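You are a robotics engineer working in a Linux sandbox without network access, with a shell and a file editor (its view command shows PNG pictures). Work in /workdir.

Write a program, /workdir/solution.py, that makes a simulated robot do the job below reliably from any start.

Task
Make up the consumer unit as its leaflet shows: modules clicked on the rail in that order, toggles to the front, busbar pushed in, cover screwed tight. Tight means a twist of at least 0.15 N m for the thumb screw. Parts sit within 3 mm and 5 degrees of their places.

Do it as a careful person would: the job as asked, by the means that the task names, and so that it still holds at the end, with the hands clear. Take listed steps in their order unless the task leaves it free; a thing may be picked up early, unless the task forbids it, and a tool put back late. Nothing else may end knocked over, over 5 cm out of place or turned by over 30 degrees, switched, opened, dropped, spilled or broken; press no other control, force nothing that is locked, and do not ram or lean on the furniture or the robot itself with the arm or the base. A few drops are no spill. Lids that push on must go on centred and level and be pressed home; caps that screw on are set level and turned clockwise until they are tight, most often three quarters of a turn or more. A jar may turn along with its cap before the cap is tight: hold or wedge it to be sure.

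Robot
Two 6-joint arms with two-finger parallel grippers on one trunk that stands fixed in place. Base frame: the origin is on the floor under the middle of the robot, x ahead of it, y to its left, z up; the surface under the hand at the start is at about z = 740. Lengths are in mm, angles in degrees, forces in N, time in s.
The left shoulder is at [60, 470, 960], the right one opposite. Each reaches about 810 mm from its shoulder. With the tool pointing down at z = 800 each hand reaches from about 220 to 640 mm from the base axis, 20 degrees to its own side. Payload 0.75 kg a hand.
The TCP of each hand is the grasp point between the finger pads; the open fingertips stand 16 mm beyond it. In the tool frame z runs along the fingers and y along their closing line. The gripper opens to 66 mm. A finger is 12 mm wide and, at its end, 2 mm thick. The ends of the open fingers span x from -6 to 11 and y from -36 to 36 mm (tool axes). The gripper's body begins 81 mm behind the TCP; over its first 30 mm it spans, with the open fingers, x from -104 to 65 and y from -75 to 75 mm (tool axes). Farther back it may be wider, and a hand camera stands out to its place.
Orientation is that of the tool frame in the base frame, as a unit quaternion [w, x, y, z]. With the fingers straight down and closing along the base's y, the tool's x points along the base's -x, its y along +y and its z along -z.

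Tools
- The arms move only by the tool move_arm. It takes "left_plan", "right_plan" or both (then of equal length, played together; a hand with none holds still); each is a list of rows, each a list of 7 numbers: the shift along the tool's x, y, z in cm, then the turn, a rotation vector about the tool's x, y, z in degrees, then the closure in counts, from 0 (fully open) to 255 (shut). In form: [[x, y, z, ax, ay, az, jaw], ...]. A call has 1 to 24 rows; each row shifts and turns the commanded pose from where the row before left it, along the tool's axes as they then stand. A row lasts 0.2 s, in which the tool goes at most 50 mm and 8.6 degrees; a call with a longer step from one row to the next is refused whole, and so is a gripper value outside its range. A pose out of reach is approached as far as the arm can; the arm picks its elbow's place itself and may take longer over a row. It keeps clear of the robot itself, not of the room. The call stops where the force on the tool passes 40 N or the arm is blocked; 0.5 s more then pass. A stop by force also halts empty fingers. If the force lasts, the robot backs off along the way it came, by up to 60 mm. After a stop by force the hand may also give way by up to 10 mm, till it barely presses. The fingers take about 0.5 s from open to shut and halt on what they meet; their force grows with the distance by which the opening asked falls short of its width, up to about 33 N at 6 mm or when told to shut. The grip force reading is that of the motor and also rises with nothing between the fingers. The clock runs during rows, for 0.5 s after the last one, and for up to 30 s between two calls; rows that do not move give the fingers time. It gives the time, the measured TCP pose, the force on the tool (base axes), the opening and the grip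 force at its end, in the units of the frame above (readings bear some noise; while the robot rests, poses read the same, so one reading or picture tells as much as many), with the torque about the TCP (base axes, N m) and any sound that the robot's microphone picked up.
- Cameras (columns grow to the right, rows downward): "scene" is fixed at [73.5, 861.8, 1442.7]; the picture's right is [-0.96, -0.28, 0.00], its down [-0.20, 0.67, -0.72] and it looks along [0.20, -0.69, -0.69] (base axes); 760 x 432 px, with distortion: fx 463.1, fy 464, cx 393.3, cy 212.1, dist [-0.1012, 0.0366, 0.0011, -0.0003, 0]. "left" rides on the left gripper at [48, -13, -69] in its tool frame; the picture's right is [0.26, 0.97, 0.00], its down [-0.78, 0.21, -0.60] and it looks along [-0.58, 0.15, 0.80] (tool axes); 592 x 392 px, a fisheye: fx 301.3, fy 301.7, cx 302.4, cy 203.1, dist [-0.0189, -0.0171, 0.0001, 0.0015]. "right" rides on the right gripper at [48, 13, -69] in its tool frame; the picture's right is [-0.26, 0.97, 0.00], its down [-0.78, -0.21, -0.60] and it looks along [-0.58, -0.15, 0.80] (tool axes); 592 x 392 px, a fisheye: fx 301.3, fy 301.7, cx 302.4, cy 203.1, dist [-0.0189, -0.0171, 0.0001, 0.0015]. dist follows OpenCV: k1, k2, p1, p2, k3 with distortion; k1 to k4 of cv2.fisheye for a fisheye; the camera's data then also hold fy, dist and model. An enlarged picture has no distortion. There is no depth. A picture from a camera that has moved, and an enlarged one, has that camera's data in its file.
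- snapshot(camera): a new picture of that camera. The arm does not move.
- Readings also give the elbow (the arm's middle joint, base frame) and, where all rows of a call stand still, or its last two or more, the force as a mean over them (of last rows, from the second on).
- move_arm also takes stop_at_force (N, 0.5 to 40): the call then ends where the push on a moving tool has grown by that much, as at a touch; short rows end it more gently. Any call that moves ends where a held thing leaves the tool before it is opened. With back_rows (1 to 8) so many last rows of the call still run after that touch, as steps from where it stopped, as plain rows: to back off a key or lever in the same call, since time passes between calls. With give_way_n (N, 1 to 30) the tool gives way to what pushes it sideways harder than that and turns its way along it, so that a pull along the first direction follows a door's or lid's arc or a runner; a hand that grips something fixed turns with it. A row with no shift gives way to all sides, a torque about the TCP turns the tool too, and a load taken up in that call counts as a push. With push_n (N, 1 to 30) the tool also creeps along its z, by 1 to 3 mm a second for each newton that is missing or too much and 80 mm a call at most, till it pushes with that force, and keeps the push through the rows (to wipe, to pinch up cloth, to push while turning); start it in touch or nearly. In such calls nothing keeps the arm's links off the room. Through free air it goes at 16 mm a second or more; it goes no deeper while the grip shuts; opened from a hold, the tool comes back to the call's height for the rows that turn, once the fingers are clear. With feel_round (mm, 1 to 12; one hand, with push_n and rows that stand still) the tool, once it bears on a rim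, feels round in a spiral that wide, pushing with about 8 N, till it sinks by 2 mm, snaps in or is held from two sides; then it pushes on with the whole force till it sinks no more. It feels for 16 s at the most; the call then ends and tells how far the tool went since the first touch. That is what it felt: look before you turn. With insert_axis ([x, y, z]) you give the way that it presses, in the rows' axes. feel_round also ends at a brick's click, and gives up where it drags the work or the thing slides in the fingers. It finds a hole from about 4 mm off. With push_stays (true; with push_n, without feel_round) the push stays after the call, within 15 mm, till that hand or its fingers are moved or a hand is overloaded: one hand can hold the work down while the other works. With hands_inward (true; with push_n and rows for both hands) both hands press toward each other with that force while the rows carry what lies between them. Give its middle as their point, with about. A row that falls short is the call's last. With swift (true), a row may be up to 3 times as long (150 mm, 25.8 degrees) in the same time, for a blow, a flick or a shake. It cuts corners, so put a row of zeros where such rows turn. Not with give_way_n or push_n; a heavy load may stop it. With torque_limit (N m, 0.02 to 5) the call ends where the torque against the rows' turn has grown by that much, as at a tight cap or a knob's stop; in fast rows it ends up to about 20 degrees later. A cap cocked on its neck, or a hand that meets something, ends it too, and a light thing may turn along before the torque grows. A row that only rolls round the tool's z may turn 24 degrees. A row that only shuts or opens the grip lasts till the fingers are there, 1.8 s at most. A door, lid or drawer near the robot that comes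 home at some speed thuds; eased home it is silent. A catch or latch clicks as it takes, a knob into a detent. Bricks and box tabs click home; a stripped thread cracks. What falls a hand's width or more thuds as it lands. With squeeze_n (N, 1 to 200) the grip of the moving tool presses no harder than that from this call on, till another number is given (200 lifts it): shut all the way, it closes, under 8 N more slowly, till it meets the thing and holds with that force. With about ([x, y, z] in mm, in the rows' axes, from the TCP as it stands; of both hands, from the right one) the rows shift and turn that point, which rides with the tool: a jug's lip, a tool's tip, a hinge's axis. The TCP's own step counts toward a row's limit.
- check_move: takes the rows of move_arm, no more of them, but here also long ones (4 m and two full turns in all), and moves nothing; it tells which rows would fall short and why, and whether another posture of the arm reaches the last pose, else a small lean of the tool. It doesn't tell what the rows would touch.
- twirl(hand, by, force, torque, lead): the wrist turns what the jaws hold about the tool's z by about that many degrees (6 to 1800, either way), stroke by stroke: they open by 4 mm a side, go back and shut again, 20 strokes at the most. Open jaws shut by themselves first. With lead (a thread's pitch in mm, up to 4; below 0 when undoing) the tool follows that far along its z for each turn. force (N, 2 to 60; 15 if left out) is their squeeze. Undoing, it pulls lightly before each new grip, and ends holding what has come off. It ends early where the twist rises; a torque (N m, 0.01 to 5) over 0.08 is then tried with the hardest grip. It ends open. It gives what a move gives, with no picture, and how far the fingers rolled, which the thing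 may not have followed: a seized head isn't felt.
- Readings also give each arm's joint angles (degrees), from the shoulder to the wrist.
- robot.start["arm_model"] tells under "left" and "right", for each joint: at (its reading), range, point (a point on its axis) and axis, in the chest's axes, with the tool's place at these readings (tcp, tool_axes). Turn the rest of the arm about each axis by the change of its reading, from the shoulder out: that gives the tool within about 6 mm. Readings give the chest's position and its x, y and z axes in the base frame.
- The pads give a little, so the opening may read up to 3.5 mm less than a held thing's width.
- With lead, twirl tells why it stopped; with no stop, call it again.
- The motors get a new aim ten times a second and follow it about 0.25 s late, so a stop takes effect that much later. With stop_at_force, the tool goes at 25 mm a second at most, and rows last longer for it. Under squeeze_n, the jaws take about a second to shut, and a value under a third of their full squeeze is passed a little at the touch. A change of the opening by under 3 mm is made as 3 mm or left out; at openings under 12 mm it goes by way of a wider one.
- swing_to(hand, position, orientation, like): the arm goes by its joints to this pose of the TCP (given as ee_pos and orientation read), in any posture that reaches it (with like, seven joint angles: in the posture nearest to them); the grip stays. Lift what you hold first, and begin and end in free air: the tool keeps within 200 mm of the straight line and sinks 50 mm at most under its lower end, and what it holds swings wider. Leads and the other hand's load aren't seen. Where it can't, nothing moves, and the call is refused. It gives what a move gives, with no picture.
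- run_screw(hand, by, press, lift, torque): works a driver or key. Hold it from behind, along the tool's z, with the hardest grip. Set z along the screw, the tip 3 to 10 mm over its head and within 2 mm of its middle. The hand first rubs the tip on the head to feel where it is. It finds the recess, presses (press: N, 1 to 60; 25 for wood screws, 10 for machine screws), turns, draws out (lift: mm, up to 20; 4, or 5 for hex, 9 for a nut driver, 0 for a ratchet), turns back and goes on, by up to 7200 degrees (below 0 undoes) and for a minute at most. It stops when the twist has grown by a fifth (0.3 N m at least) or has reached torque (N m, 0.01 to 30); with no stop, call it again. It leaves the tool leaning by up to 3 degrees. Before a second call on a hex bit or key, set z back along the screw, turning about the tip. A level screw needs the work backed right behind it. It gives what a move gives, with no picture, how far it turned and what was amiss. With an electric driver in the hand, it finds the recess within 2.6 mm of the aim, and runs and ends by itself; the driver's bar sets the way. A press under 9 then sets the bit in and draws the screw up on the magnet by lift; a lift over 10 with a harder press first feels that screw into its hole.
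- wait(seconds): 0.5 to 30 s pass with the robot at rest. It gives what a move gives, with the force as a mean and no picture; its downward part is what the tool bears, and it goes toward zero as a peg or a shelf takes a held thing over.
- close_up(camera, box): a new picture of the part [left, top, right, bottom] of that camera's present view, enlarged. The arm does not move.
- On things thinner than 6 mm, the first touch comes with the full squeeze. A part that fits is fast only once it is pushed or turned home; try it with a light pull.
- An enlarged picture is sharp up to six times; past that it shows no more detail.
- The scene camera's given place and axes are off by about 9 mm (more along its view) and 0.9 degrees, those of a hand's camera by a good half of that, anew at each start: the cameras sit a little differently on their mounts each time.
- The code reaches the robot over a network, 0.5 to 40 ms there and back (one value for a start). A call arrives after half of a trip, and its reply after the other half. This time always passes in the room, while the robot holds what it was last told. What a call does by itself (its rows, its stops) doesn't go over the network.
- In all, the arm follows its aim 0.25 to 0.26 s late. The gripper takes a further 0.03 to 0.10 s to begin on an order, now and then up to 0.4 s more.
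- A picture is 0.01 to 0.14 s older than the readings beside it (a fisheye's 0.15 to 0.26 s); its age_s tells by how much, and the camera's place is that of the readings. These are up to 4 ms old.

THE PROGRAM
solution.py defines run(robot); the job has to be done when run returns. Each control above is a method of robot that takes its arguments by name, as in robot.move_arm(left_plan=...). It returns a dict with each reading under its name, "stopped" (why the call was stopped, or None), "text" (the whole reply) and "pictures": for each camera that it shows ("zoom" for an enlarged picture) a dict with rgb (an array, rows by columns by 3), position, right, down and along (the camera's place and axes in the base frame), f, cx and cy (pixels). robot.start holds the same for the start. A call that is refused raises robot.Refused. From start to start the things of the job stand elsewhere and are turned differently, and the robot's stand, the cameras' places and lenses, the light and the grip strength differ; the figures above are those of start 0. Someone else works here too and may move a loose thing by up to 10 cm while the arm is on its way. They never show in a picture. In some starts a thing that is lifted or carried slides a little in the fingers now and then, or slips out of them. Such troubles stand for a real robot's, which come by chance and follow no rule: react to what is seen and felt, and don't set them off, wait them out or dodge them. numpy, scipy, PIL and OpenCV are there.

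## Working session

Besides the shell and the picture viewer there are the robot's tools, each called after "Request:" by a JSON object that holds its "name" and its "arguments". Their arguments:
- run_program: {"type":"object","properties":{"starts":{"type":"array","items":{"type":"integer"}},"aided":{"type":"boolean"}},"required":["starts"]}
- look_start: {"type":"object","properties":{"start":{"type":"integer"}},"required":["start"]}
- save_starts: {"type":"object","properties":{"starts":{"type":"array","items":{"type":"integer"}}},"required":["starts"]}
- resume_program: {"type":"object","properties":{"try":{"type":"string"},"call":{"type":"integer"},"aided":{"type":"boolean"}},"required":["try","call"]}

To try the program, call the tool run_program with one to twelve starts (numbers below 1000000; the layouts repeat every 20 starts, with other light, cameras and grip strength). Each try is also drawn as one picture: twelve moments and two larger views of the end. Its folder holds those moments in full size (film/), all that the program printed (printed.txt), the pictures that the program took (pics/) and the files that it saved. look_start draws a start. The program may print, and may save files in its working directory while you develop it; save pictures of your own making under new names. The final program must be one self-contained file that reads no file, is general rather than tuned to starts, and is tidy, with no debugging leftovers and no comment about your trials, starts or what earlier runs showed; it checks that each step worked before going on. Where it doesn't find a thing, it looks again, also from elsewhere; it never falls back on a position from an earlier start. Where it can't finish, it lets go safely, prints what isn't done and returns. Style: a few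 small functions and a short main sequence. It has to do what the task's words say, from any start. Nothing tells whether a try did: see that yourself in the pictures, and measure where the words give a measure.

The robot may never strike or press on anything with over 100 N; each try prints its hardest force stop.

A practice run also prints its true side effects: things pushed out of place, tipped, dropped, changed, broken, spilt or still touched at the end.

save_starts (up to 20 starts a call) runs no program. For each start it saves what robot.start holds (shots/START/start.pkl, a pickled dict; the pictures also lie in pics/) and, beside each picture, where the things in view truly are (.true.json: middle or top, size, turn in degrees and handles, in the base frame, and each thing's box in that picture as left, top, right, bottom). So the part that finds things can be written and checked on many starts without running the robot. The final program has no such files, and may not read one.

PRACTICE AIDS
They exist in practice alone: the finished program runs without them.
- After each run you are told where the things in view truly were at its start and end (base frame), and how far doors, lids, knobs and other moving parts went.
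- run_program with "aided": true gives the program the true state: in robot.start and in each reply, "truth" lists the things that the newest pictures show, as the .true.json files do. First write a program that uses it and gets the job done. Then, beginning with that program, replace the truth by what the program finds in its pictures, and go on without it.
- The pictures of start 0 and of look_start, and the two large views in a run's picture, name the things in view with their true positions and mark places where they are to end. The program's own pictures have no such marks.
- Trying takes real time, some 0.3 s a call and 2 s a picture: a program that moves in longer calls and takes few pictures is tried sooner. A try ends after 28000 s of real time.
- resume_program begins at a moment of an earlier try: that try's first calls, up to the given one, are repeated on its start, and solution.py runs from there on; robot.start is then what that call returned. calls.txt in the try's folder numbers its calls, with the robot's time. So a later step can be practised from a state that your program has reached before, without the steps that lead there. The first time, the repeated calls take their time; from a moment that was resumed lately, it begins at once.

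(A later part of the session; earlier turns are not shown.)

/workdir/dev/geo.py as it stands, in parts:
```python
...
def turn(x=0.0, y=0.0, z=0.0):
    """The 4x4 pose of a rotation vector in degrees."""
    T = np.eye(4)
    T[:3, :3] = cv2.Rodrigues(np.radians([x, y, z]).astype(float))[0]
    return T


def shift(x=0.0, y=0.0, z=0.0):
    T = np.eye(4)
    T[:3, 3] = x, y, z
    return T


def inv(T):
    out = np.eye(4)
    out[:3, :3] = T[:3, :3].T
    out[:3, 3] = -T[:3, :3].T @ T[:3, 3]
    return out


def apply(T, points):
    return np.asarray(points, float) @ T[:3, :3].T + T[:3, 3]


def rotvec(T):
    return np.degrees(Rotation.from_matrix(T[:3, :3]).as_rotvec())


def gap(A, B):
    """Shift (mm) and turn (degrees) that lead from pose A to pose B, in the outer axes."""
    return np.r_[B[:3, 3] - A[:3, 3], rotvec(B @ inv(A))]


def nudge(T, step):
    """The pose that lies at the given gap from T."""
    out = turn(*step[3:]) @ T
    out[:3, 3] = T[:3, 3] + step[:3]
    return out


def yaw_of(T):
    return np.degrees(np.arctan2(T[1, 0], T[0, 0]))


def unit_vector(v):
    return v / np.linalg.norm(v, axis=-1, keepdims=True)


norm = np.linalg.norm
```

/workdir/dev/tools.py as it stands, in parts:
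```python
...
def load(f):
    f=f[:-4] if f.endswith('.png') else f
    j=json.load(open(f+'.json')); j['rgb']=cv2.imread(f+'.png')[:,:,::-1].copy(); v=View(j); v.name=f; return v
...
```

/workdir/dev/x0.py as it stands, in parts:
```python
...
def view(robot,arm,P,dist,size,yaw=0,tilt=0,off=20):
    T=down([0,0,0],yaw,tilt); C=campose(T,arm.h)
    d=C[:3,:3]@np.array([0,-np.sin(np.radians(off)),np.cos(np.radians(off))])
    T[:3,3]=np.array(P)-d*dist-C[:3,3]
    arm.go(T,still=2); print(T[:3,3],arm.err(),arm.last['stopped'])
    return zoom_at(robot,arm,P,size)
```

View /workdir/tmp/a.png

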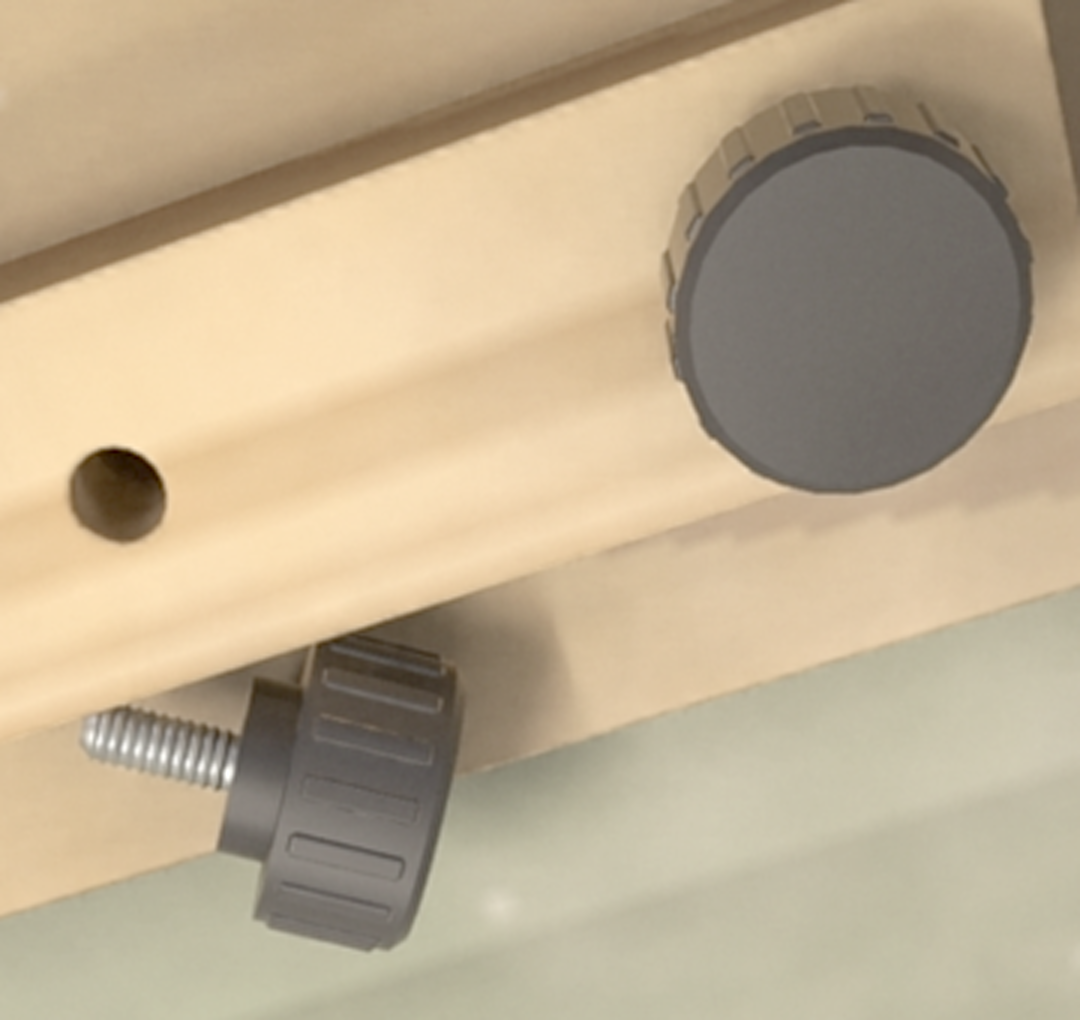

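```bash
cd /workdir; mkdir -p src; cp dev/geo.py src/geo.py
cat > src/vis.py <<'E'
from geo import *


# ---------------------------------------------------------------- pictures and edge fits

class View:
    """An enlarged picture, its camera's pose, and the (shape, pose) pairs that may hide things."""

    def __init__(self, pic, pose, blockers=()):
        self.rgb = np.asarray(pic['rgb'])
        self.img = cv2.GaussianBlur(np.log(self.rgb.astype(np.float32) + 25), (0, 0), 0.8)
        self.f, self.centre = pic['f'], np.array([pic['cx'], pic['cy']])
        self.pose, self.blockers = pose, list(blockers)

    def project(self, P):
        P = (P - self.pose[:3, 3]) @ self.pose[:3, :3]
        return P[..., :2] / np.maximum(P[..., 2:], 1e-3) * self.f + self.centre

    def inside(self, uv):
        return ((uv > 3) & (uv < np.array(self.rgb.shape[1::-1]) - 4)).all(-1)

    def sample(self, uv):
        return cv2.remap(self.img, uv.astype(np.float32), None, cv2.INTER_LINEAR, borderMode=cv2.BORDER_REPLICATE)

    def shows(self, P, others=()):
        """Which of the points are in the picture and not hidden."""
        ok = self.inside(self.project(P))
        for shape, T in [*self.blockers, *others]:
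            back = inv(T)
            ok[ok] = ~shape.hides(apply(back, P[ok]), apply(back, self.pose[:3, 3]), 0.6)
        return ok


class Shape:
    """Edge samples and solid boxes of a thing. Loops run anticlockwise as seen; their tone tells
    whether the inside is darker (-1), brighter (+1) or either (0). Samples on a round face
    carry its normal and count only where they lie on the outline."""

    def __init__(self):
        self.P, self.D, self.N = np.zeros((3, 0, 3))
        self.tone, self.boxes = np.zeros(0), np.zeros((0, 2, 3))

    def add(self, P, D, tone, normal=0.0):
        self.P = np.r_[self.P, P]
        self.D = np.r_[self.D, np.broadcast_to(D, P.shape)]
        self.N = np.r_[self.N, np.broadcast_to(normal, P.shape)]
        self.tone = np.r_[self.tone, np.full(len(P), tone)]

    def path(self, points, tone=0, step=2.5, normal=0.0):
        points = np.array(points, float)
        for a, b in zip(points, points[1:]):
            n = max(1, int(norm(b - a) / step))
            self.add(a + np.outer((np.arange(n) + 1) / (n + 1), b - a), unit_vector(b - a), tone, normal)

    def rect(self, x0, x1, y0, y1, z, tone=0, step=2.5):
        self.path([(x0, y0, z), (x1, y0, z), (x1, y1, z), (x0, y1, z), (x0, y0, z)], tone, step)

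    def ring(self, x, y, z, r, tone=0, n=12):
        a = np.arange(n) * 2 * np.pi / n
        self.add(np.c_[x + r * np.cos(a), y + r * np.sin(a), z + 0 * a], np.c_[-np.sin(a), np.cos(a), 0 * a], tone)

    def solid(self, x0, x1, y0, y1, z0, z1):
        self.boxes = np.r_[self.boxes, [np.sort([[x0, y0, z0], [x1, y1, z1]], axis=0)]]

    def block(self, x0, x1, y0, y1, z0, z1, tone=0, step=2.5):
        """A solid box with its top and upright edges."""
        self.solid(x0, x1, y0, y1, z0, z1)
        self.rect(*sorted([x0, x1]), *sorted([y0, y1]), z1, tone, step)
        for x in x0, x1:
            for y in y0, y1:
                self.path([(x, y, z0), (x, y, z1)], 0, step)

    def cylinder(self, r, z0, z1, step=1.5):
        for a in np.radians(np.arange(0, 360, 15)):
            x, y = r * np.cos(a), r * np.sin(a)
            self.path([(x, y, z0), (x, y, z1)], 0, step, np.array([x, y, 0]) / r)
            if x > 0.01 and y > 0.01:
                self.solid(-x, x, -y, y, z0, z1)

    def hides(self, P, eye, grow):
        """Which points lie behind one of the boxes, as seen from the eye."""
        ray = (eye - P)[:, None] + 1e-9
        a, b = (self.boxes[:, 0] - grow - P[:, None]) / ray, (self.boxes[:, 1] + grow - P[:, None]) / ray
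        near, far = np.minimum(a, b).max(2), np.maximum(a, b).min(2)
        return ((near < far) & (far > 0) & (near < 1)).any(1)

    def seen_from(self, eye):
        """Which samples face the eye."""
        on_outline = np.abs((self.N * unit_vector(eye - self.P)).sum(1)) < 0.14
        return on_outline & ~self.hides(self.P, eye, -0.15)


def edge_marks(view, shape, T, others, reach):
    """For each visible sample: its place on the shape, the edge's normal in the picture, and the
    places along that normal and the strengths of the three best edges within reach pixels."""
    ok = shape.seen_from(apply(inv(T), view.pose[:3, 3]))
    ok[ok] = view.shows(apply(T, shape.P[ok]), others)
    uv = view.project(apply(T, shape.P))
    along = view.project(apply(T, shape.P + 0.5 * shape.D)) - uv
    length = norm(along, axis=1)
    ok &= length > 0.25 * np.median(length)
    if not ok.any():
        return np.zeros((0, 3)), np.zeros((0, 2)), np.zeros((0, 3)), np.zeros((0, 3))
    uv, along, tone = uv[ok], along[ok] / length[ok, None], shape.tone[ok, None]
    normal = np.c_[along[:, 1], -along[:, 0]]
    steps = np.arange(-reach - 2, reach + 3)
    line = uv[:, None] + steps[:, None] * normal[:, None]
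    profile = sum(view.sample(line + s * along[:, None]) for s in (-2, 0, 2)) / 3
    slope = profile[:, 2:] - profile[:, :-2]
    size = norm(slope, axis=2)
    left, mid, right = size[:, :-2], size[:, 1:-1], size[:, 2:]
    strength = ((mid >= left) & (mid > right)) * mid ** 2 / (mid ** 2 + 0.06 ** 2) * (0.7 + np.minimum(mid, 0.3))
    strength = strength * np.where((slope[:, 1:-1] @ [0.25, 0.25, 0.5]) * tone < 0, 1 - np.abs(tone), 1)
    place = steps[2:-2] + 0.5 * (left - right) / np.minimum(left - 2 * mid + right, -1e-6)
    best = np.argsort(-strength / (1 + (steps[2:-2] / (2 * reach)) ** 2), axis=1)[:, :3]
    place = np.take_along_axis(place, best, 1) + (uv * normal).sum(1, keepdims=True)
    return shape.P[ok], normal, place, np.take_along_axis(strength, best, 1)


def edge_rows(view, T, marks, sigma):
    """Soft matches of samples to their edges: miss in pixels, weight, and pixels per gap of T."""
    P, normal, place, strength = marks
    P = apply(T, P)
    now = (view.project(P) * normal).sum(1)
    miss = place - now[:, None]
    w = strength * np.exp(-0.5 * np.minimum((miss / sigma) ** 2, 60))
    total = w.sum(1)
    slope = np.stack([(view.project(P + 0.05 * e) * normal).sum(1) - now for e in np.eye(3)], 1) / 0.05
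    return np.c_[(w * miss).sum(1) / (total + 1e-12), total / (total + 0.25),
                 slope, np.radians(np.cross(P - T[:3, 3], slope))]


def fit(sights, T, spread, reaches=(10, 5, 3), others=(), anchor=None, axes=np.eye(3)):
    """Refines a pose T on the edges in (view, shape) pairs. It is drawn toward the anchor, with a
    spread in mm and degrees along the axes. Gives the pose and the share of edges found."""
    anchor = T if anchor is None else anchor
    axes = np.kron(np.eye(2), axes)
    stiff = axes @ np.diag(1 / np.square(spread)) @ axes.T

    def rows(sigma):
        return np.vstack([edge_rows(view, T, m, sigma) for (view, _), m in zip(sights, marks)])

    for reach in reaches:
        marks = [edge_marks(view, shape, T, others, reach) for view, shape in sights]
        if sum(len(m[0]) for m in marks) < 15:
            return T, 0.0
        for sigma in np.geomspace(0.6 * reach, max(0.7, 0.2 * reach), 4):
            r = rows(sigma)
            weighed = r[:, 2:].T * r[:, 1] / (1.5 * sigma) ** 2
            T = nudge(T, np.linalg.solve(weighed @ r[:, 2:] + stiff, weighed @ r[:, 0] + stiff @ gap(T, anchor)))
    return T, rows(0.9)[:, 1].mean() / 0.8


def best_fit(sights, T, spread, tries=8, **options):
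    """The best of several fits that start round T."""
    steps = np.random.default_rng(0).normal(size=(tries, 6)) * spread * 0.7
    axes = np.kron(np.eye(2), options.get('axes', np.eye(3)))
    starts = [T] + [nudge(T, axes @ step) for step in steps[1:]]
    return max((fit(sights, start, spread, (20, 10, 5, 3), anchor=T, **options) for start in starts), key=lambda r: r[1])
E
cat > src/parts.py <<'E'
from vis import *


# ---------------------------------------------------------------- the kit's parts
# Each has its origin under its middle, x along the rail to the right, y to the back, z up.

RAIL_Y, RAIL_TOP, WALL_TOP, RIB_TOP, POST_TOP = 15.0, 20.0, 21.6, 30.0, 60.0
POST_X, POST_Y = 85.0, -72.0
FOOT, SHOULDER, NOSE_TOP, NOSE = 5.5, 43.6, 63.3, 22.4
PITCH = 18.0
COVER_TOP, HANDLE_X, HANDLE_Y, HANDLE_TOP = 41.3, 117.2, 3.0, 57.4


def unit_shape():
    s = Shape()
    s.rect(-125, 125, -95, 95, WALL_TOP, 0.7, 5)
    s.rect(-121.3, 121.3, -91.3, 91.3, WALL_TOP, -0.7, 5)
    s.solid(-125, 125, -95, 95, 0, 4)
    s.solid(-105, 105, RAIL_Y - 17.3, RAIL_Y + 17.3, RAIL_TOP - 2, RAIL_TOP)
    for a in -1, 1:
        s.solid(a * 125, a * 121.3, -95, 95, 0, WALL_TOP)
        s.solid(-125, 125, a * 95, a * 91.3, 0, WALL_TOP)
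        s.solid(a * POST_X - 5, a * POST_X + 5, POST_Y - 5, POST_Y + 5, 0, POST_TOP)
        s.ring(a * POST_X, POST_Y, POST_TOP, 6.9, 0.7)
        s.ring(a * POST_X, POST_Y, POST_TOP, 2.6, -1)
        s.block(a * 100.1, a * 103.9, RAIL_Y - 22.3, RAIL_Y + 22.3, RAIL_TOP, 32.9)
        s.path([(-100, RAIL_Y + a * 17.3, RAIL_TOP), (100, RAIL_Y + a * 17.3, RAIL_TOP)], 0, 4)
        s.solid(a * 15, a * 95, 71, 81, 0, 20)
    for x in range(-90, 91, 20):
        s.rect(x - 6, x + 6, RAIL_Y - 2.5, RAIL_Y + 2.5, RAIL_TOP, -1, 2)
    for x in -35, 50:
        s.block(x - 3.5, x + 3.5, -75.8, -27.4, 4, RIB_TOP, 0.5, 4)
    return s


def module_shape(poles, plain=False):
    s, w = Shape(), poles * PITCH / 2 - 0.3
    s.block(-w, w, -41, 41, FOOT, SHOULDER)
    s.block(-w, w, -NOSE, NOSE, SHOULDER, NOSE_TOP)
    for a in -1, 1:
        s.solid(-w, w, a * 18.2, a * 41, 0, FOOT)
        s.path([(-w, a * 41, 0), (w, a * 41, 0)])
        for x in -w, w:
            s.path([(x, a * 41, FOOT), (x, a * 41, 0), (x, a * 18.2, 0), (x, a * 18.2, FOOT), (x, 0, FOOT)])
    for x in PITCH * (np.arange(poles) - (poles - 1) / 2):
        s.path([(x - 4.7, -41, 19.6), (x + 4.7, -41, 19.6), (x + 4.7, -41, 26.7),
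                (x - 4.7, -41, 26.7), (x - 4.7, -41, 19.6)], -1, 1.5)
        for y in [] if plain else [-32.2, 32.2]:
            s.ring(x, y, SHOULDER + 0.1, 4.1, -1)
    if not plain:
        s.rect(1 - w, w - 1, -20.4, 8.4, NOSE_TOP, -1, 2)
        s.block(2.4 - w, w - 2.4, -15.2, -7.6, NOSE_TOP, 72, 0, 2)
    return s


def busbar_shape():
    s = Shape()
    s.block(-65, 65, -6.75, 6.75, 0, 14)
    s.rect(-65, 65, -6.75, 6.75, 0)
    for x in PITCH * np.arange(-3, 4):
        s.path([(x + 2, 6.75, 8), (x + 2, 16.4, 8), (x - 2, 16.4, 8), (x - 2, 6.75, 8)], 0, 1.5)
    return s


def cover_shape():
    s = Shape()
    s.rect(-125, 125, -95, 95, COVER_TOP, 0.5, 5)
    s.rect(-125, 125, -95, 95, 0, 0, 8)
    s.rect(-100.7, 100.7, -9.2, 39.1, COVER_TOP, 0, 5)
    s.rect(-54.7, 54.7, -66.7, -53.3, COVER_TOP, -1, 3)
    s.solid(-125, 125, -95, -9.2, 0, COVER_TOP)
    s.solid(-125, 125, 39.1, 95, 0, COVER_TOP)
    for a in -1, 1:
        s.solid(a * 100.7, a * 125, -95, 95, 0, COVER_TOP)
        s.ring(a * POST_X, POST_Y, COVER_TOP, 3.75, -1)
        s.block(a * (HANDLE_X - 5), a * (HANDLE_X + 5), HANDLE_Y - 21, HANDLE_Y + 21, COVER_TOP, HANDLE_TOP, -0.5)
    return s


def screw_shape():
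    s = Shape()
    for r, z0, z1 in (2, 0, 12), (6.5, 12, 16), (11.3, 16, 27):
        s.cylinder(r, z0, z1)
    s.ring(0, 0, 12, 6.5, 0, 16)
    s.ring(0, 0, 16, 11.2, 0, 32)
    s.ring(0, 0, 27.1, 11.1, 0, 32)
    return s


def finger_shape(width):
    """Both fingers in the tool's frame."""
    s = Shape()
    for a in -1, 1:
        def at(x, y, z):
            return x, a * (width / 2 + y), z
        s.path([at(16.2, 4.7, -30), at(7.35, 0, 16.4)], 0, 2.3)
        s.path([at(7.35, 0, 16.4), at(-2.35, -0.15, 16.1)], 0, 0.9)
        s.path([at(-2.35, -0.15, 16.1), at(-18.85, 4.33, -30)], 0, 2.3)
        s.path([at(7.35, 1.5, 16.4), at(16.5, 21.9, -30)], 0, 2.3)
        s.path([at(1.1, 1.7, -1.5), at(6.6, 4.7, -30)], 0, 2.8)
    return s


def finger_blocker(width):
    s = Shape()
    for a in -1, 1:
        for up in range(6, 79, 6):
            s.solid(-3 - 0.36 * up, 8 + 0.2 * up, a * width / 2, a * (width / 2 + 2 + 0.45 * up), 16.5 - up, 22.5 - up)
    return s
E
cat > src/arm.py <<'E'
from parts import *


# ---------------------------------------------------------------- the arms

class Trouble(Exception):
    """A step that did not work."""


class Chain:
    """The six turning joints of an arm, from the robot's arm model."""
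    JOINTS = [0, 1, 3, 4, 5, 6]

    def __init__(self, start, hand):
        model = start['arm_model'][hand]
        chest = shift(*start['chest position'])
        chest[:3, :3] = np.transpose(start['chest axes'])
        self.home = np.array(model['at'])[self.JOINTS]
        self.low, self.high = np.array(model['range'])[self.JOINTS].T + [[4, 4, 20, 4, 4, 4], [-4] * 6]
        self.points = apply(chest, np.array(model['point'])[self.JOINTS])
        self.axes = unit_vector(np.array(model['axis'])[self.JOINTS] @ chest[:3, :3].T)
        tool = shift(*model['tcp'])
        tool[:3, :3] = Rotation.from_matrix(np.transpose(model['tool_axes'])).as_matrix()
        self.tool = chest @ tool

    def forward(self, q):
        """The tool's pose, and its gap per degree of each joint."""
        T, points, axes = np.eye(4), [], []
        for point, axis, angle in zip(self.points, self.axes, q - self.home):
            points.append(apply(T, point))
            axes.append(T[:3, :3] @ axis)
            step = turn(*(axis * angle))
            step[:3, 3] = point - step[:3, :3] @ point
            T = T @ step
        T = T @ self.tool
        return T, np.c_[np.radians(np.cross(axes, T[:3, 3] - np.array(points))), axes].T

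    def solve(self, T, q):
        """Joint angles near q that put the tool at T, or None."""
        q, scale = np.array(q, float), np.array([1, 1, 1, 3, 3, 3])
        for _ in range(25):
            at, J = self.forward(q)
            miss, J = gap(at, T) * scale, J * scale[:, None]
            if norm(miss) < 0.01:
                return q
            step = np.linalg.solve(J.T @ J + 1e-3 * np.eye(6), J.T @ miss)
            q += step * min(1, 35 / np.abs(step).max())
        return None

    def posture(self, T):
        """The elbow-up joint angles for T, or None if they lie out of range."""
        q = self.solve(T, self.seed(T))
        if q is None:
            return None
        q = (q + 180) % 360 - 180
        return q if (q > self.low).all() and (q < self.high).all() and q[4] > 8 else None

    def seed(self, T):
        def bearing(v):
            return np.degrees(np.arctan2(v[1], v[0]))
        q = np.array([self.home[0], 25, 95, 0, 60, 0])
        wrist = T[:3, 3] - 200 * T[:3, 2]
        q[0] += self.axes[0, 2] * (bearing(wrist - self.points[0]) - bearing(self.tool[:3, 3] - self.points[0]))
        at, J = self.forward(q)
        q[5] = gap(at, T)[3:] @ J[3:, 5]
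        return q


class Arm:
    """One arm with its hand and camera. Poses are true ones, as far as calibration tells."""
    FRICTION = np.array([0.17, 0.85, 0.42, 0.13, 0.22, 0.17])   # degrees by which a joint trails
    PLAY = np.array([0.07, 0.09, 0.12, 0.07, 0.1, 0.07])        # degrees by which a link trails its motor

    def __init__(self, robot, hand):
        self.robot, self.hand = robot, hand
        self.chain = Chain(robot.start, hand)
        self.q, self.lead, self.side = self.chain.home.copy(), np.zeros(6), np.zeros(6)
        self.offset, self.flange = np.zeros(6), np.eye(4)
        self.read_mount = inv(self.chain.tool) @ camera_pose(robot.start['pictures'][hand])
        self.mount = self.read_mount
        self.jaw, self.reply = 0, robot.start

    def reading(self, name):
        return self.reply[f'{self.hand}_{name}']

    @property
    def width(self):
        return self.reading('grip_width')

    @property
    def pose(self):
        return self.pose_at(self.q - self.PLAY * self.side)

    def pose_at(self, q):
        return self.chain.forward(q + self.offset)[0] @ self.flange

    def joints_for(self, T, near=None):
        T = T @ inv(self.flange)
        q = self.chain.posture(T) if near is None else self.chain.solve(T, near + self.offset)
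        return None if q is None else q - self.offset

    def reaches(self, *poses):
        return all(self.joints_for(T) is not None for T in poses)

    def call(self, tool, **arguments):
        """Runs one of the robot's tools and notes where the joints have got to."""
        self.reply = getattr(self.robot, tool)(**arguments)
        T, (w, *v) = shift(*self.reading('ee_pos')), self.reading('orientation')
        T[:3, :3] = Rotation.from_quat([*v, w]).as_matrix()
        before, self.q = self.q, self.chain.solve(T, np.array(self.reading('joint angles'))[Chain.JOINTS])
        self.side = np.clip(self.side + (self.q - before) / self.PLAY, -1, 1)
        self.lead = self.lead - (self.q - before)

    def command(self, joints, **options):
        """Commands a run of joint angles as rows of move_arm."""
        rows, at = [], self.chain.forward(self.q + self.lead)[0]
        for q in joints:
            goal = self.chain.forward(q)[0]
            step = gap(at, goal)
            for left in range(int(max(norm(step[:3]) / 48, norm(step[3:]) / 8.3)) + 1, 0, -1):
                then = nudge(at, gap(at, goal) / left)
                rows.append([*map(float, (inv(at) @ then)[:3, 3] / 10), *map(float, rotvec(inv(at) @ then)), self.jaw])
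                at = then
        self.lead = joints[-1] - self.q
        for first in range(0, len(rows), 24):
            self.call('move_arm', **{self.hand + '_plan': rows[first:first + 24]}, **options)
            if self.reply['stopped']:
                self.lead = np.zeros(6)
                raise Trouble(f'the {self.hand} arm was stopped: {self.reply["stopped"]}')

    def follow(self, joints, rest=0):
        """Takes the links through a run of joint angles, leading each joint by its friction."""
        at, aim, commands = self.q - self.PLAY * self.side, self.q + self.lead, []
        for q in joints:
            moves = np.abs(q - at) > 0.03
            aim = np.where(moves, q + (self.FRICTION + self.PLAY) * np.sign(q - at), aim)
            at = np.where(moves, q, at)
            commands.append(aim)
        self.command(commands + [aim] * rest)
        self.lead = np.clip(self.lead, -self.FRICTION, self.FRICTION)

    def route(self, poses, step):
        """Joint angles along straight lines through the poses, eased at both ends of each."""
        q, at, joints = self.q, self.pose, []
        for T in poses:
            goal = self.joints_for(T)
            if goal is None:
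                raise Trouble(f'a place is out of the {self.hand} arm\'s reach')
            start, turns = q, np.abs(goal - q).max() * (norm(gap(at, T)[3:]) > 8)
            n = int(max(norm(T[:3, 3] - at[:3, 3]) / step, turns / 6.5)) + 1
            n += min(n - 1, 2)
            pace = np.cumsum(np.minimum(np.minimum(np.arange(1, n + 1), np.arange(n, 0, -1)), 3.0))
            for share in pace / pace[-1]:
                then = nudge(at, gap(at, T) * share)
                if turns:
                    then[:3, :3] = self.pose_at(start + (goal - start) * share)[:3, :3]
                q = self.joints_for(then, q)
                if q is None:
                    raise Trouble(f'the way is out of the {self.hand} arm\'s reach')
                joints.append(q)
            at = T
        return joints

    def go(self, *poses, step=35, rest=0):
        self.follow(self.route(poses, step), rest)

    def settle(self, T, within=0.6, tries=4):
        """Corrects the pose till the tool is that near to T."""
        for _ in range(tries):
            if norm(gap(self.pose, T) * [1, 1, 0.5, 1, 1, 0.7]) < within:
                break
            self.go(T)

    def grip(self, width, **options):
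        """Sets the opening; 0 shuts the fingers on what is between them."""
        self.jaw = int(np.interp(width, [0, 21.9, 42.9, 65.9], [255, 170, 90, 0]))
        self.command([self.q + self.lead], **options)

    def picture(self, box):
        pic = self.robot.close_up(camera=self.hand, box=box)['pictures']['zoom']
        self.q = self.chain.solve(camera_pose(pic) @ inv(self.read_mount), self.q)
        return View(pic, self.pose @ self.mount, [(finger_blocker(self.width), self.pose)])

    def look(self, points, margin=15):
        """A picture of the part of the camera's view that holds the points."""
        P = apply(inv(self.pose @ self.mount), points)
        r = np.hypot(P[:, :1], P[:, 1:2]) + 1e-6
        uv = np.clip(P[:, :2] / r * np.arctan2(r, P[:, 2:]) * 300 + [302, 203], [70, 0], [530, 392])
        low, high = uv.min(0) - margin, uv.max(0) + margin
        half = np.maximum(high - low, 0.8 * (high - low).max().clip(120)) / 2
        middle = np.clip((low + high) / 2, half, [592, 392] - half)
        return self.picture([int(v) for v in np.clip([*(middle - half), *(middle + half)], 0, [592, 392] * 2)])


def camera_pose(pic):
    T = shift(*pic['position'])
    T[:3, :3] = Rotation.from_matrix(np.c_[pic['right'], pic['down'], pic['along']]).as_matrix()
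    return T


def down(place, yaw, tilt=0.0, roll=0.0):
    """The tool pointing down, its camera looking toward yaw; tilt swings the fingers that way."""
    return shift(*place) @ turn(z=yaw) @ turn(y=180 - tilt) @ turn(x=roll)
E
cat > src/dbg.py <<'E'
"""development hooks: logging of moves and overlays of fits"""
import pickle,time,os,sys
import vis,arm
from arm import *
np.set_printoptions(precision=2,suppress=True,linewidth=220)
N=[0]
def draw(view,items,others=(),scale=1):
    im=np.ascontiguousarray((255*(view.rgb[:,:,::-1]/255.)**.8).astype(np.uint8))
    for shape,T in items:
        m=edge_marks(view,shape,T,[o for o in list(items)+list(others) if o[1] is not T],3)
        if not len(m[0]): continue
        w=edge_rows(view,T,m,0.9)[:,1]
        for p,ww in zip(view.project(apply(T,m[0])),w): cv2.circle(im,(int(round(p[0]*16)),int(round(p[1]*16))),16,(0,255,0) if ww>.4 else (255,0,255),-1,cv2.LINE_AA,4)
    return im
def show(view,items,tag='',others=()):
    N[0]+=1; os.makedirs('ov',exist_ok=True)
    cv2.imwrite(f'ov/{N[0]:03d}_{tag}.jpg',draw(view,items,others),[1,88]); return N[0]
def truth(robot,name,k=0):
    t=[t for t in robot.start['truth'] if t['name']==name][k]
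    return shift(*t['centre'][:2],t['foot_top_z'][0])@turn(z=t['yaw'])
def pv(T): return np.r_[T[:3,3],rotvec(T@turn(z=-yaw_of(T)))[:2],yaw_of(T)]
E
cat > tmp/t.py <<'E'
import sys; sys.path.insert(0,'src')
from dbg import *
d=pickle.load(open('shots/0/start.pkl','rb')); print(d['pictures'].keys())
class R: start=d
rng=np.random.default_rng(0)
for h in ('left','right'):
    a=Arm(R,h); bad=0; t=time.time()
    for k in range(300):
        q=rng.uniform([-40,-30,30,-60,15,-168],[90,60,150,60,120,168]); T=a.pose_at(q)
        if T[2,2]>-.5: continue
        s=a.joints_for(T)
        if s is None or abs(s-q).max()>.1: bad+=1; print(q,s)
    print(bad,time.time()-t)
    t=time.time();r=a.route([down([300,200 if h=='left' else -200,900],-90)],35); print(len(r),time.time()-t)
E
python tmp/t.py
```

```text
dict_keys(['scene', 'right', 'left'])
0 0.29088425636291504
17 0.01598668098449707
0 0.27912425994873047
14 0.012926816940307617
```

```bash
cd /workdir; python - <<'E'
import json,glob
print({tuple(x['foot_top_z']) for f in glob.glob('shots/*/pics/*scene.true.json') for x in json.load(open(f))['things'] if x['name']=='consumer unit'})
E
cat > src/calib.py <<'E'
from arm import *
from scipy.optimize import least_squares


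# ---------------------------------------------------------------- calibration

def measure_fingers(arm):
    """Finds where the camera truly sits on the hand, from the fingers' edges."""
    sights = []
    for width in 25, 66:
        arm.grip(width)
        view = arm.picture([150, 90, 450, 390])
        view.pose, view.blockers = arm.read_mount, []
        sights.append((view, finger_shape(arm.width)))
    T, score = best_fit(sights, np.eye(4), (4, 3, 6, 0.4, 0.4, 0.4), tries=24)
    arm.mount = inv(T) @ arm.read_mount
    return score


def aimed(arm, eye, target, yaw):
    """The tool's pose that has its camera at eye and target well above the fingers in the picture."""
    ray = arm.mount[:3, :3] @ unit_vector(np.array([0, -0.2, 1]))
    T = down((0, 0, 0), yaw)
    swing = np.cross(T[:3, :3] @ ray, unit_vector(target - eye))
    T = turn(*np.degrees(unit_vector(swing) * np.arcsin(norm(swing)))) @ T
    return shift(*(eye - apply(T, arm.mount[:3, 3]))) @ T


def viewpoints(arm, target, count=5):
    """Poses that see the target from postures as unlike as can be, in an order of short ways."""
    rng, found = np.random.default_rng(1), []
    for spread in np.linspace(90, 330, 400):
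        eye = target + [*rng.uniform(-1, 1, 2) * [min(spread, 110), spread], rng.uniform(250, 320)]
        T = aimed(arm, eye, target, rng.uniform(-130, 130))
        q = arm.joints_for(T) if T[2, 2] < -0.75 and 240 < T[0, 3] < 450 else None
        if q is not None and q[2] > 35 and q[4] > 25 and abs(q[5]) < 130:
            found.append((T, q))
        if len(found) == 30:
            break
    chosen = found[:1]
    while len(chosen) < min(count, len(found)):
        chosen.append(max(found, key=lambda a: min(norm((a[1] - b[1]) * [1, 1, 1, 1, 1, 0.6]) for b in chosen)))
    chosen.sort(key=lambda a: a[1][5] * np.sign(-arm.q[5]))
    return [T for T, _ in chosen]


def solve_offsets(arm, seen, T, known):
    """Sets the joint offsets so that the sightings (joints, pose in the tool) agree on one level
    pose near T, which may shift unless it is known. Gives that pose and the worst miss."""
    spread = np.r_[1.5, 1, 1, 2.5, 2.5, 4, [0.7] * 3, [0.25] * 3, np.array([50, 50, 8, 10]) * (0.01 if known else 1)]

    def misses(x):
        arm.offset, arm.flange = x[:6], nudge(np.eye(4), x[6:12])
        level = nudge(T, np.r_[x[12:15], 0, 0, x[15]])
        return level, np.array([gap(level, arm.pose_at(q) @ S) for q, S in seen]) / [0.7, 0.7, 0.7, 0.2, 0.2, 0.2]

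    x = least_squares(lambda x: np.r_[misses(x)[1].ravel(), x / spread], np.zeros(16)).x
    level, miss = misses(x)
    return level, np.abs(miss).max()
E
cat > solution.py <<'E'
import sys; sys.path.insert(0,'/workdir/src')
from dbg import *
from calib import *
LOG=[]
def keep(tag,a,v): LOG.append(dict(tag=tag,hand=a.hand,pose=v.pose,tool=a.pose,width=a.width,rgb=v.rgb,f=v.f,c=v.centre,q=a.q,side=a.side,mount=a.mount))
def calibrate(a,U,known):
    S=unit_shape(); seen=[]
    corners=[(x,y,20) for x in(-135,135) for y in (-105,105)]
    for k,T in enumerate(viewpoints(a,U[:3,3])):
        a.go(T,rest=1); v=a.look(apply(U,corners),25 if k<2 else 10); keep('cal',a,v)
        G,sc=best_fit([(v,S)],U,(12,12,8,2,2,3),tries=20 if k<2 else 5)
        show(v,[(S,G)],'cal'); print(a.hand,k,a.q.round(0),'score %.2f'%sc,gap(U,G))
        if sc>.6:
            seen.append((a.q-a.PLAY*a.side,inv(a.pose)@G)); U2,m=solve_offsets(a,seen,U,known)
            if not known: U=U2
    print(a.hand,'offsets',a.offset,'flange',gap(np.eye(4),a.flange),'worst %.1f'%m,'unit',pv(U))
    return U
def run(robot):
    L,R=Arm(robot,'left'),Arm(robot,'right')
    U0=truth(robot,'consumer unit')
    R.go(down([280,-380,1050],0))
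    L.go(down([300,230,1000],0,25),rest=1); keep('leaf',L,L.picture([140,0,470,260]))
    L.go(down([300,240,1070],0,-20),rest=1); keep('over',L,L.picture([100,0,500,392]))
    for a in L,R:
        sc=measure_fingers(a); print(a.hand,'fingers %.2f'%sc,gap(a.read_mount,a.mount))
    U=calibrate(L,U0,False); print('true',pv(U0))
    L.go(aimed(L,apply(U,[-285,0,330]),apply(U,[-285,0,0]),0),rest=1); keep('cover',L,L.picture([110,0,490,340]))
    L.go(aimed(L,apply(U,[30,40,250]),apply(U,[30,150,0]),0),rest=1); keep('back',L,L.picture([110,0,490,320]))
    E=[]
    rng=np.random.default_rng(2)
    for k in range(4):
        T=down(apply(U,[rng.uniform(-90,90),15,110]),90); L.go(shift(0,0,40)@T,T); e=[gap(T,L.pose)]
        for i in range(4): L.go(T); e.append(gap(T,L.pose))
        E.append(e)
    print('settle\n',np.abs(E).mean(0),'\n',np.array(E)[0])
    L.go(down([280,520,1050],0))
    calibrate(R,U,True)
    for u in 230,370:
        tg=apply(U,[u,35,0])
        for dy in range(0,200,20):
            T=aimed(R,tg+[-dy*.5,-dy,320],tg,60)
            if R.reaches(T): break
        R.go(T,rest=1); keep('mod',R,R.picture([110,0,490,340]))
    pickle.dump((LOG,U,robot.start['truth']),open('log.pkl','wb')); print('t',R.reply['t'])
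E
```

```text
{(749.0, 809.0)}
```

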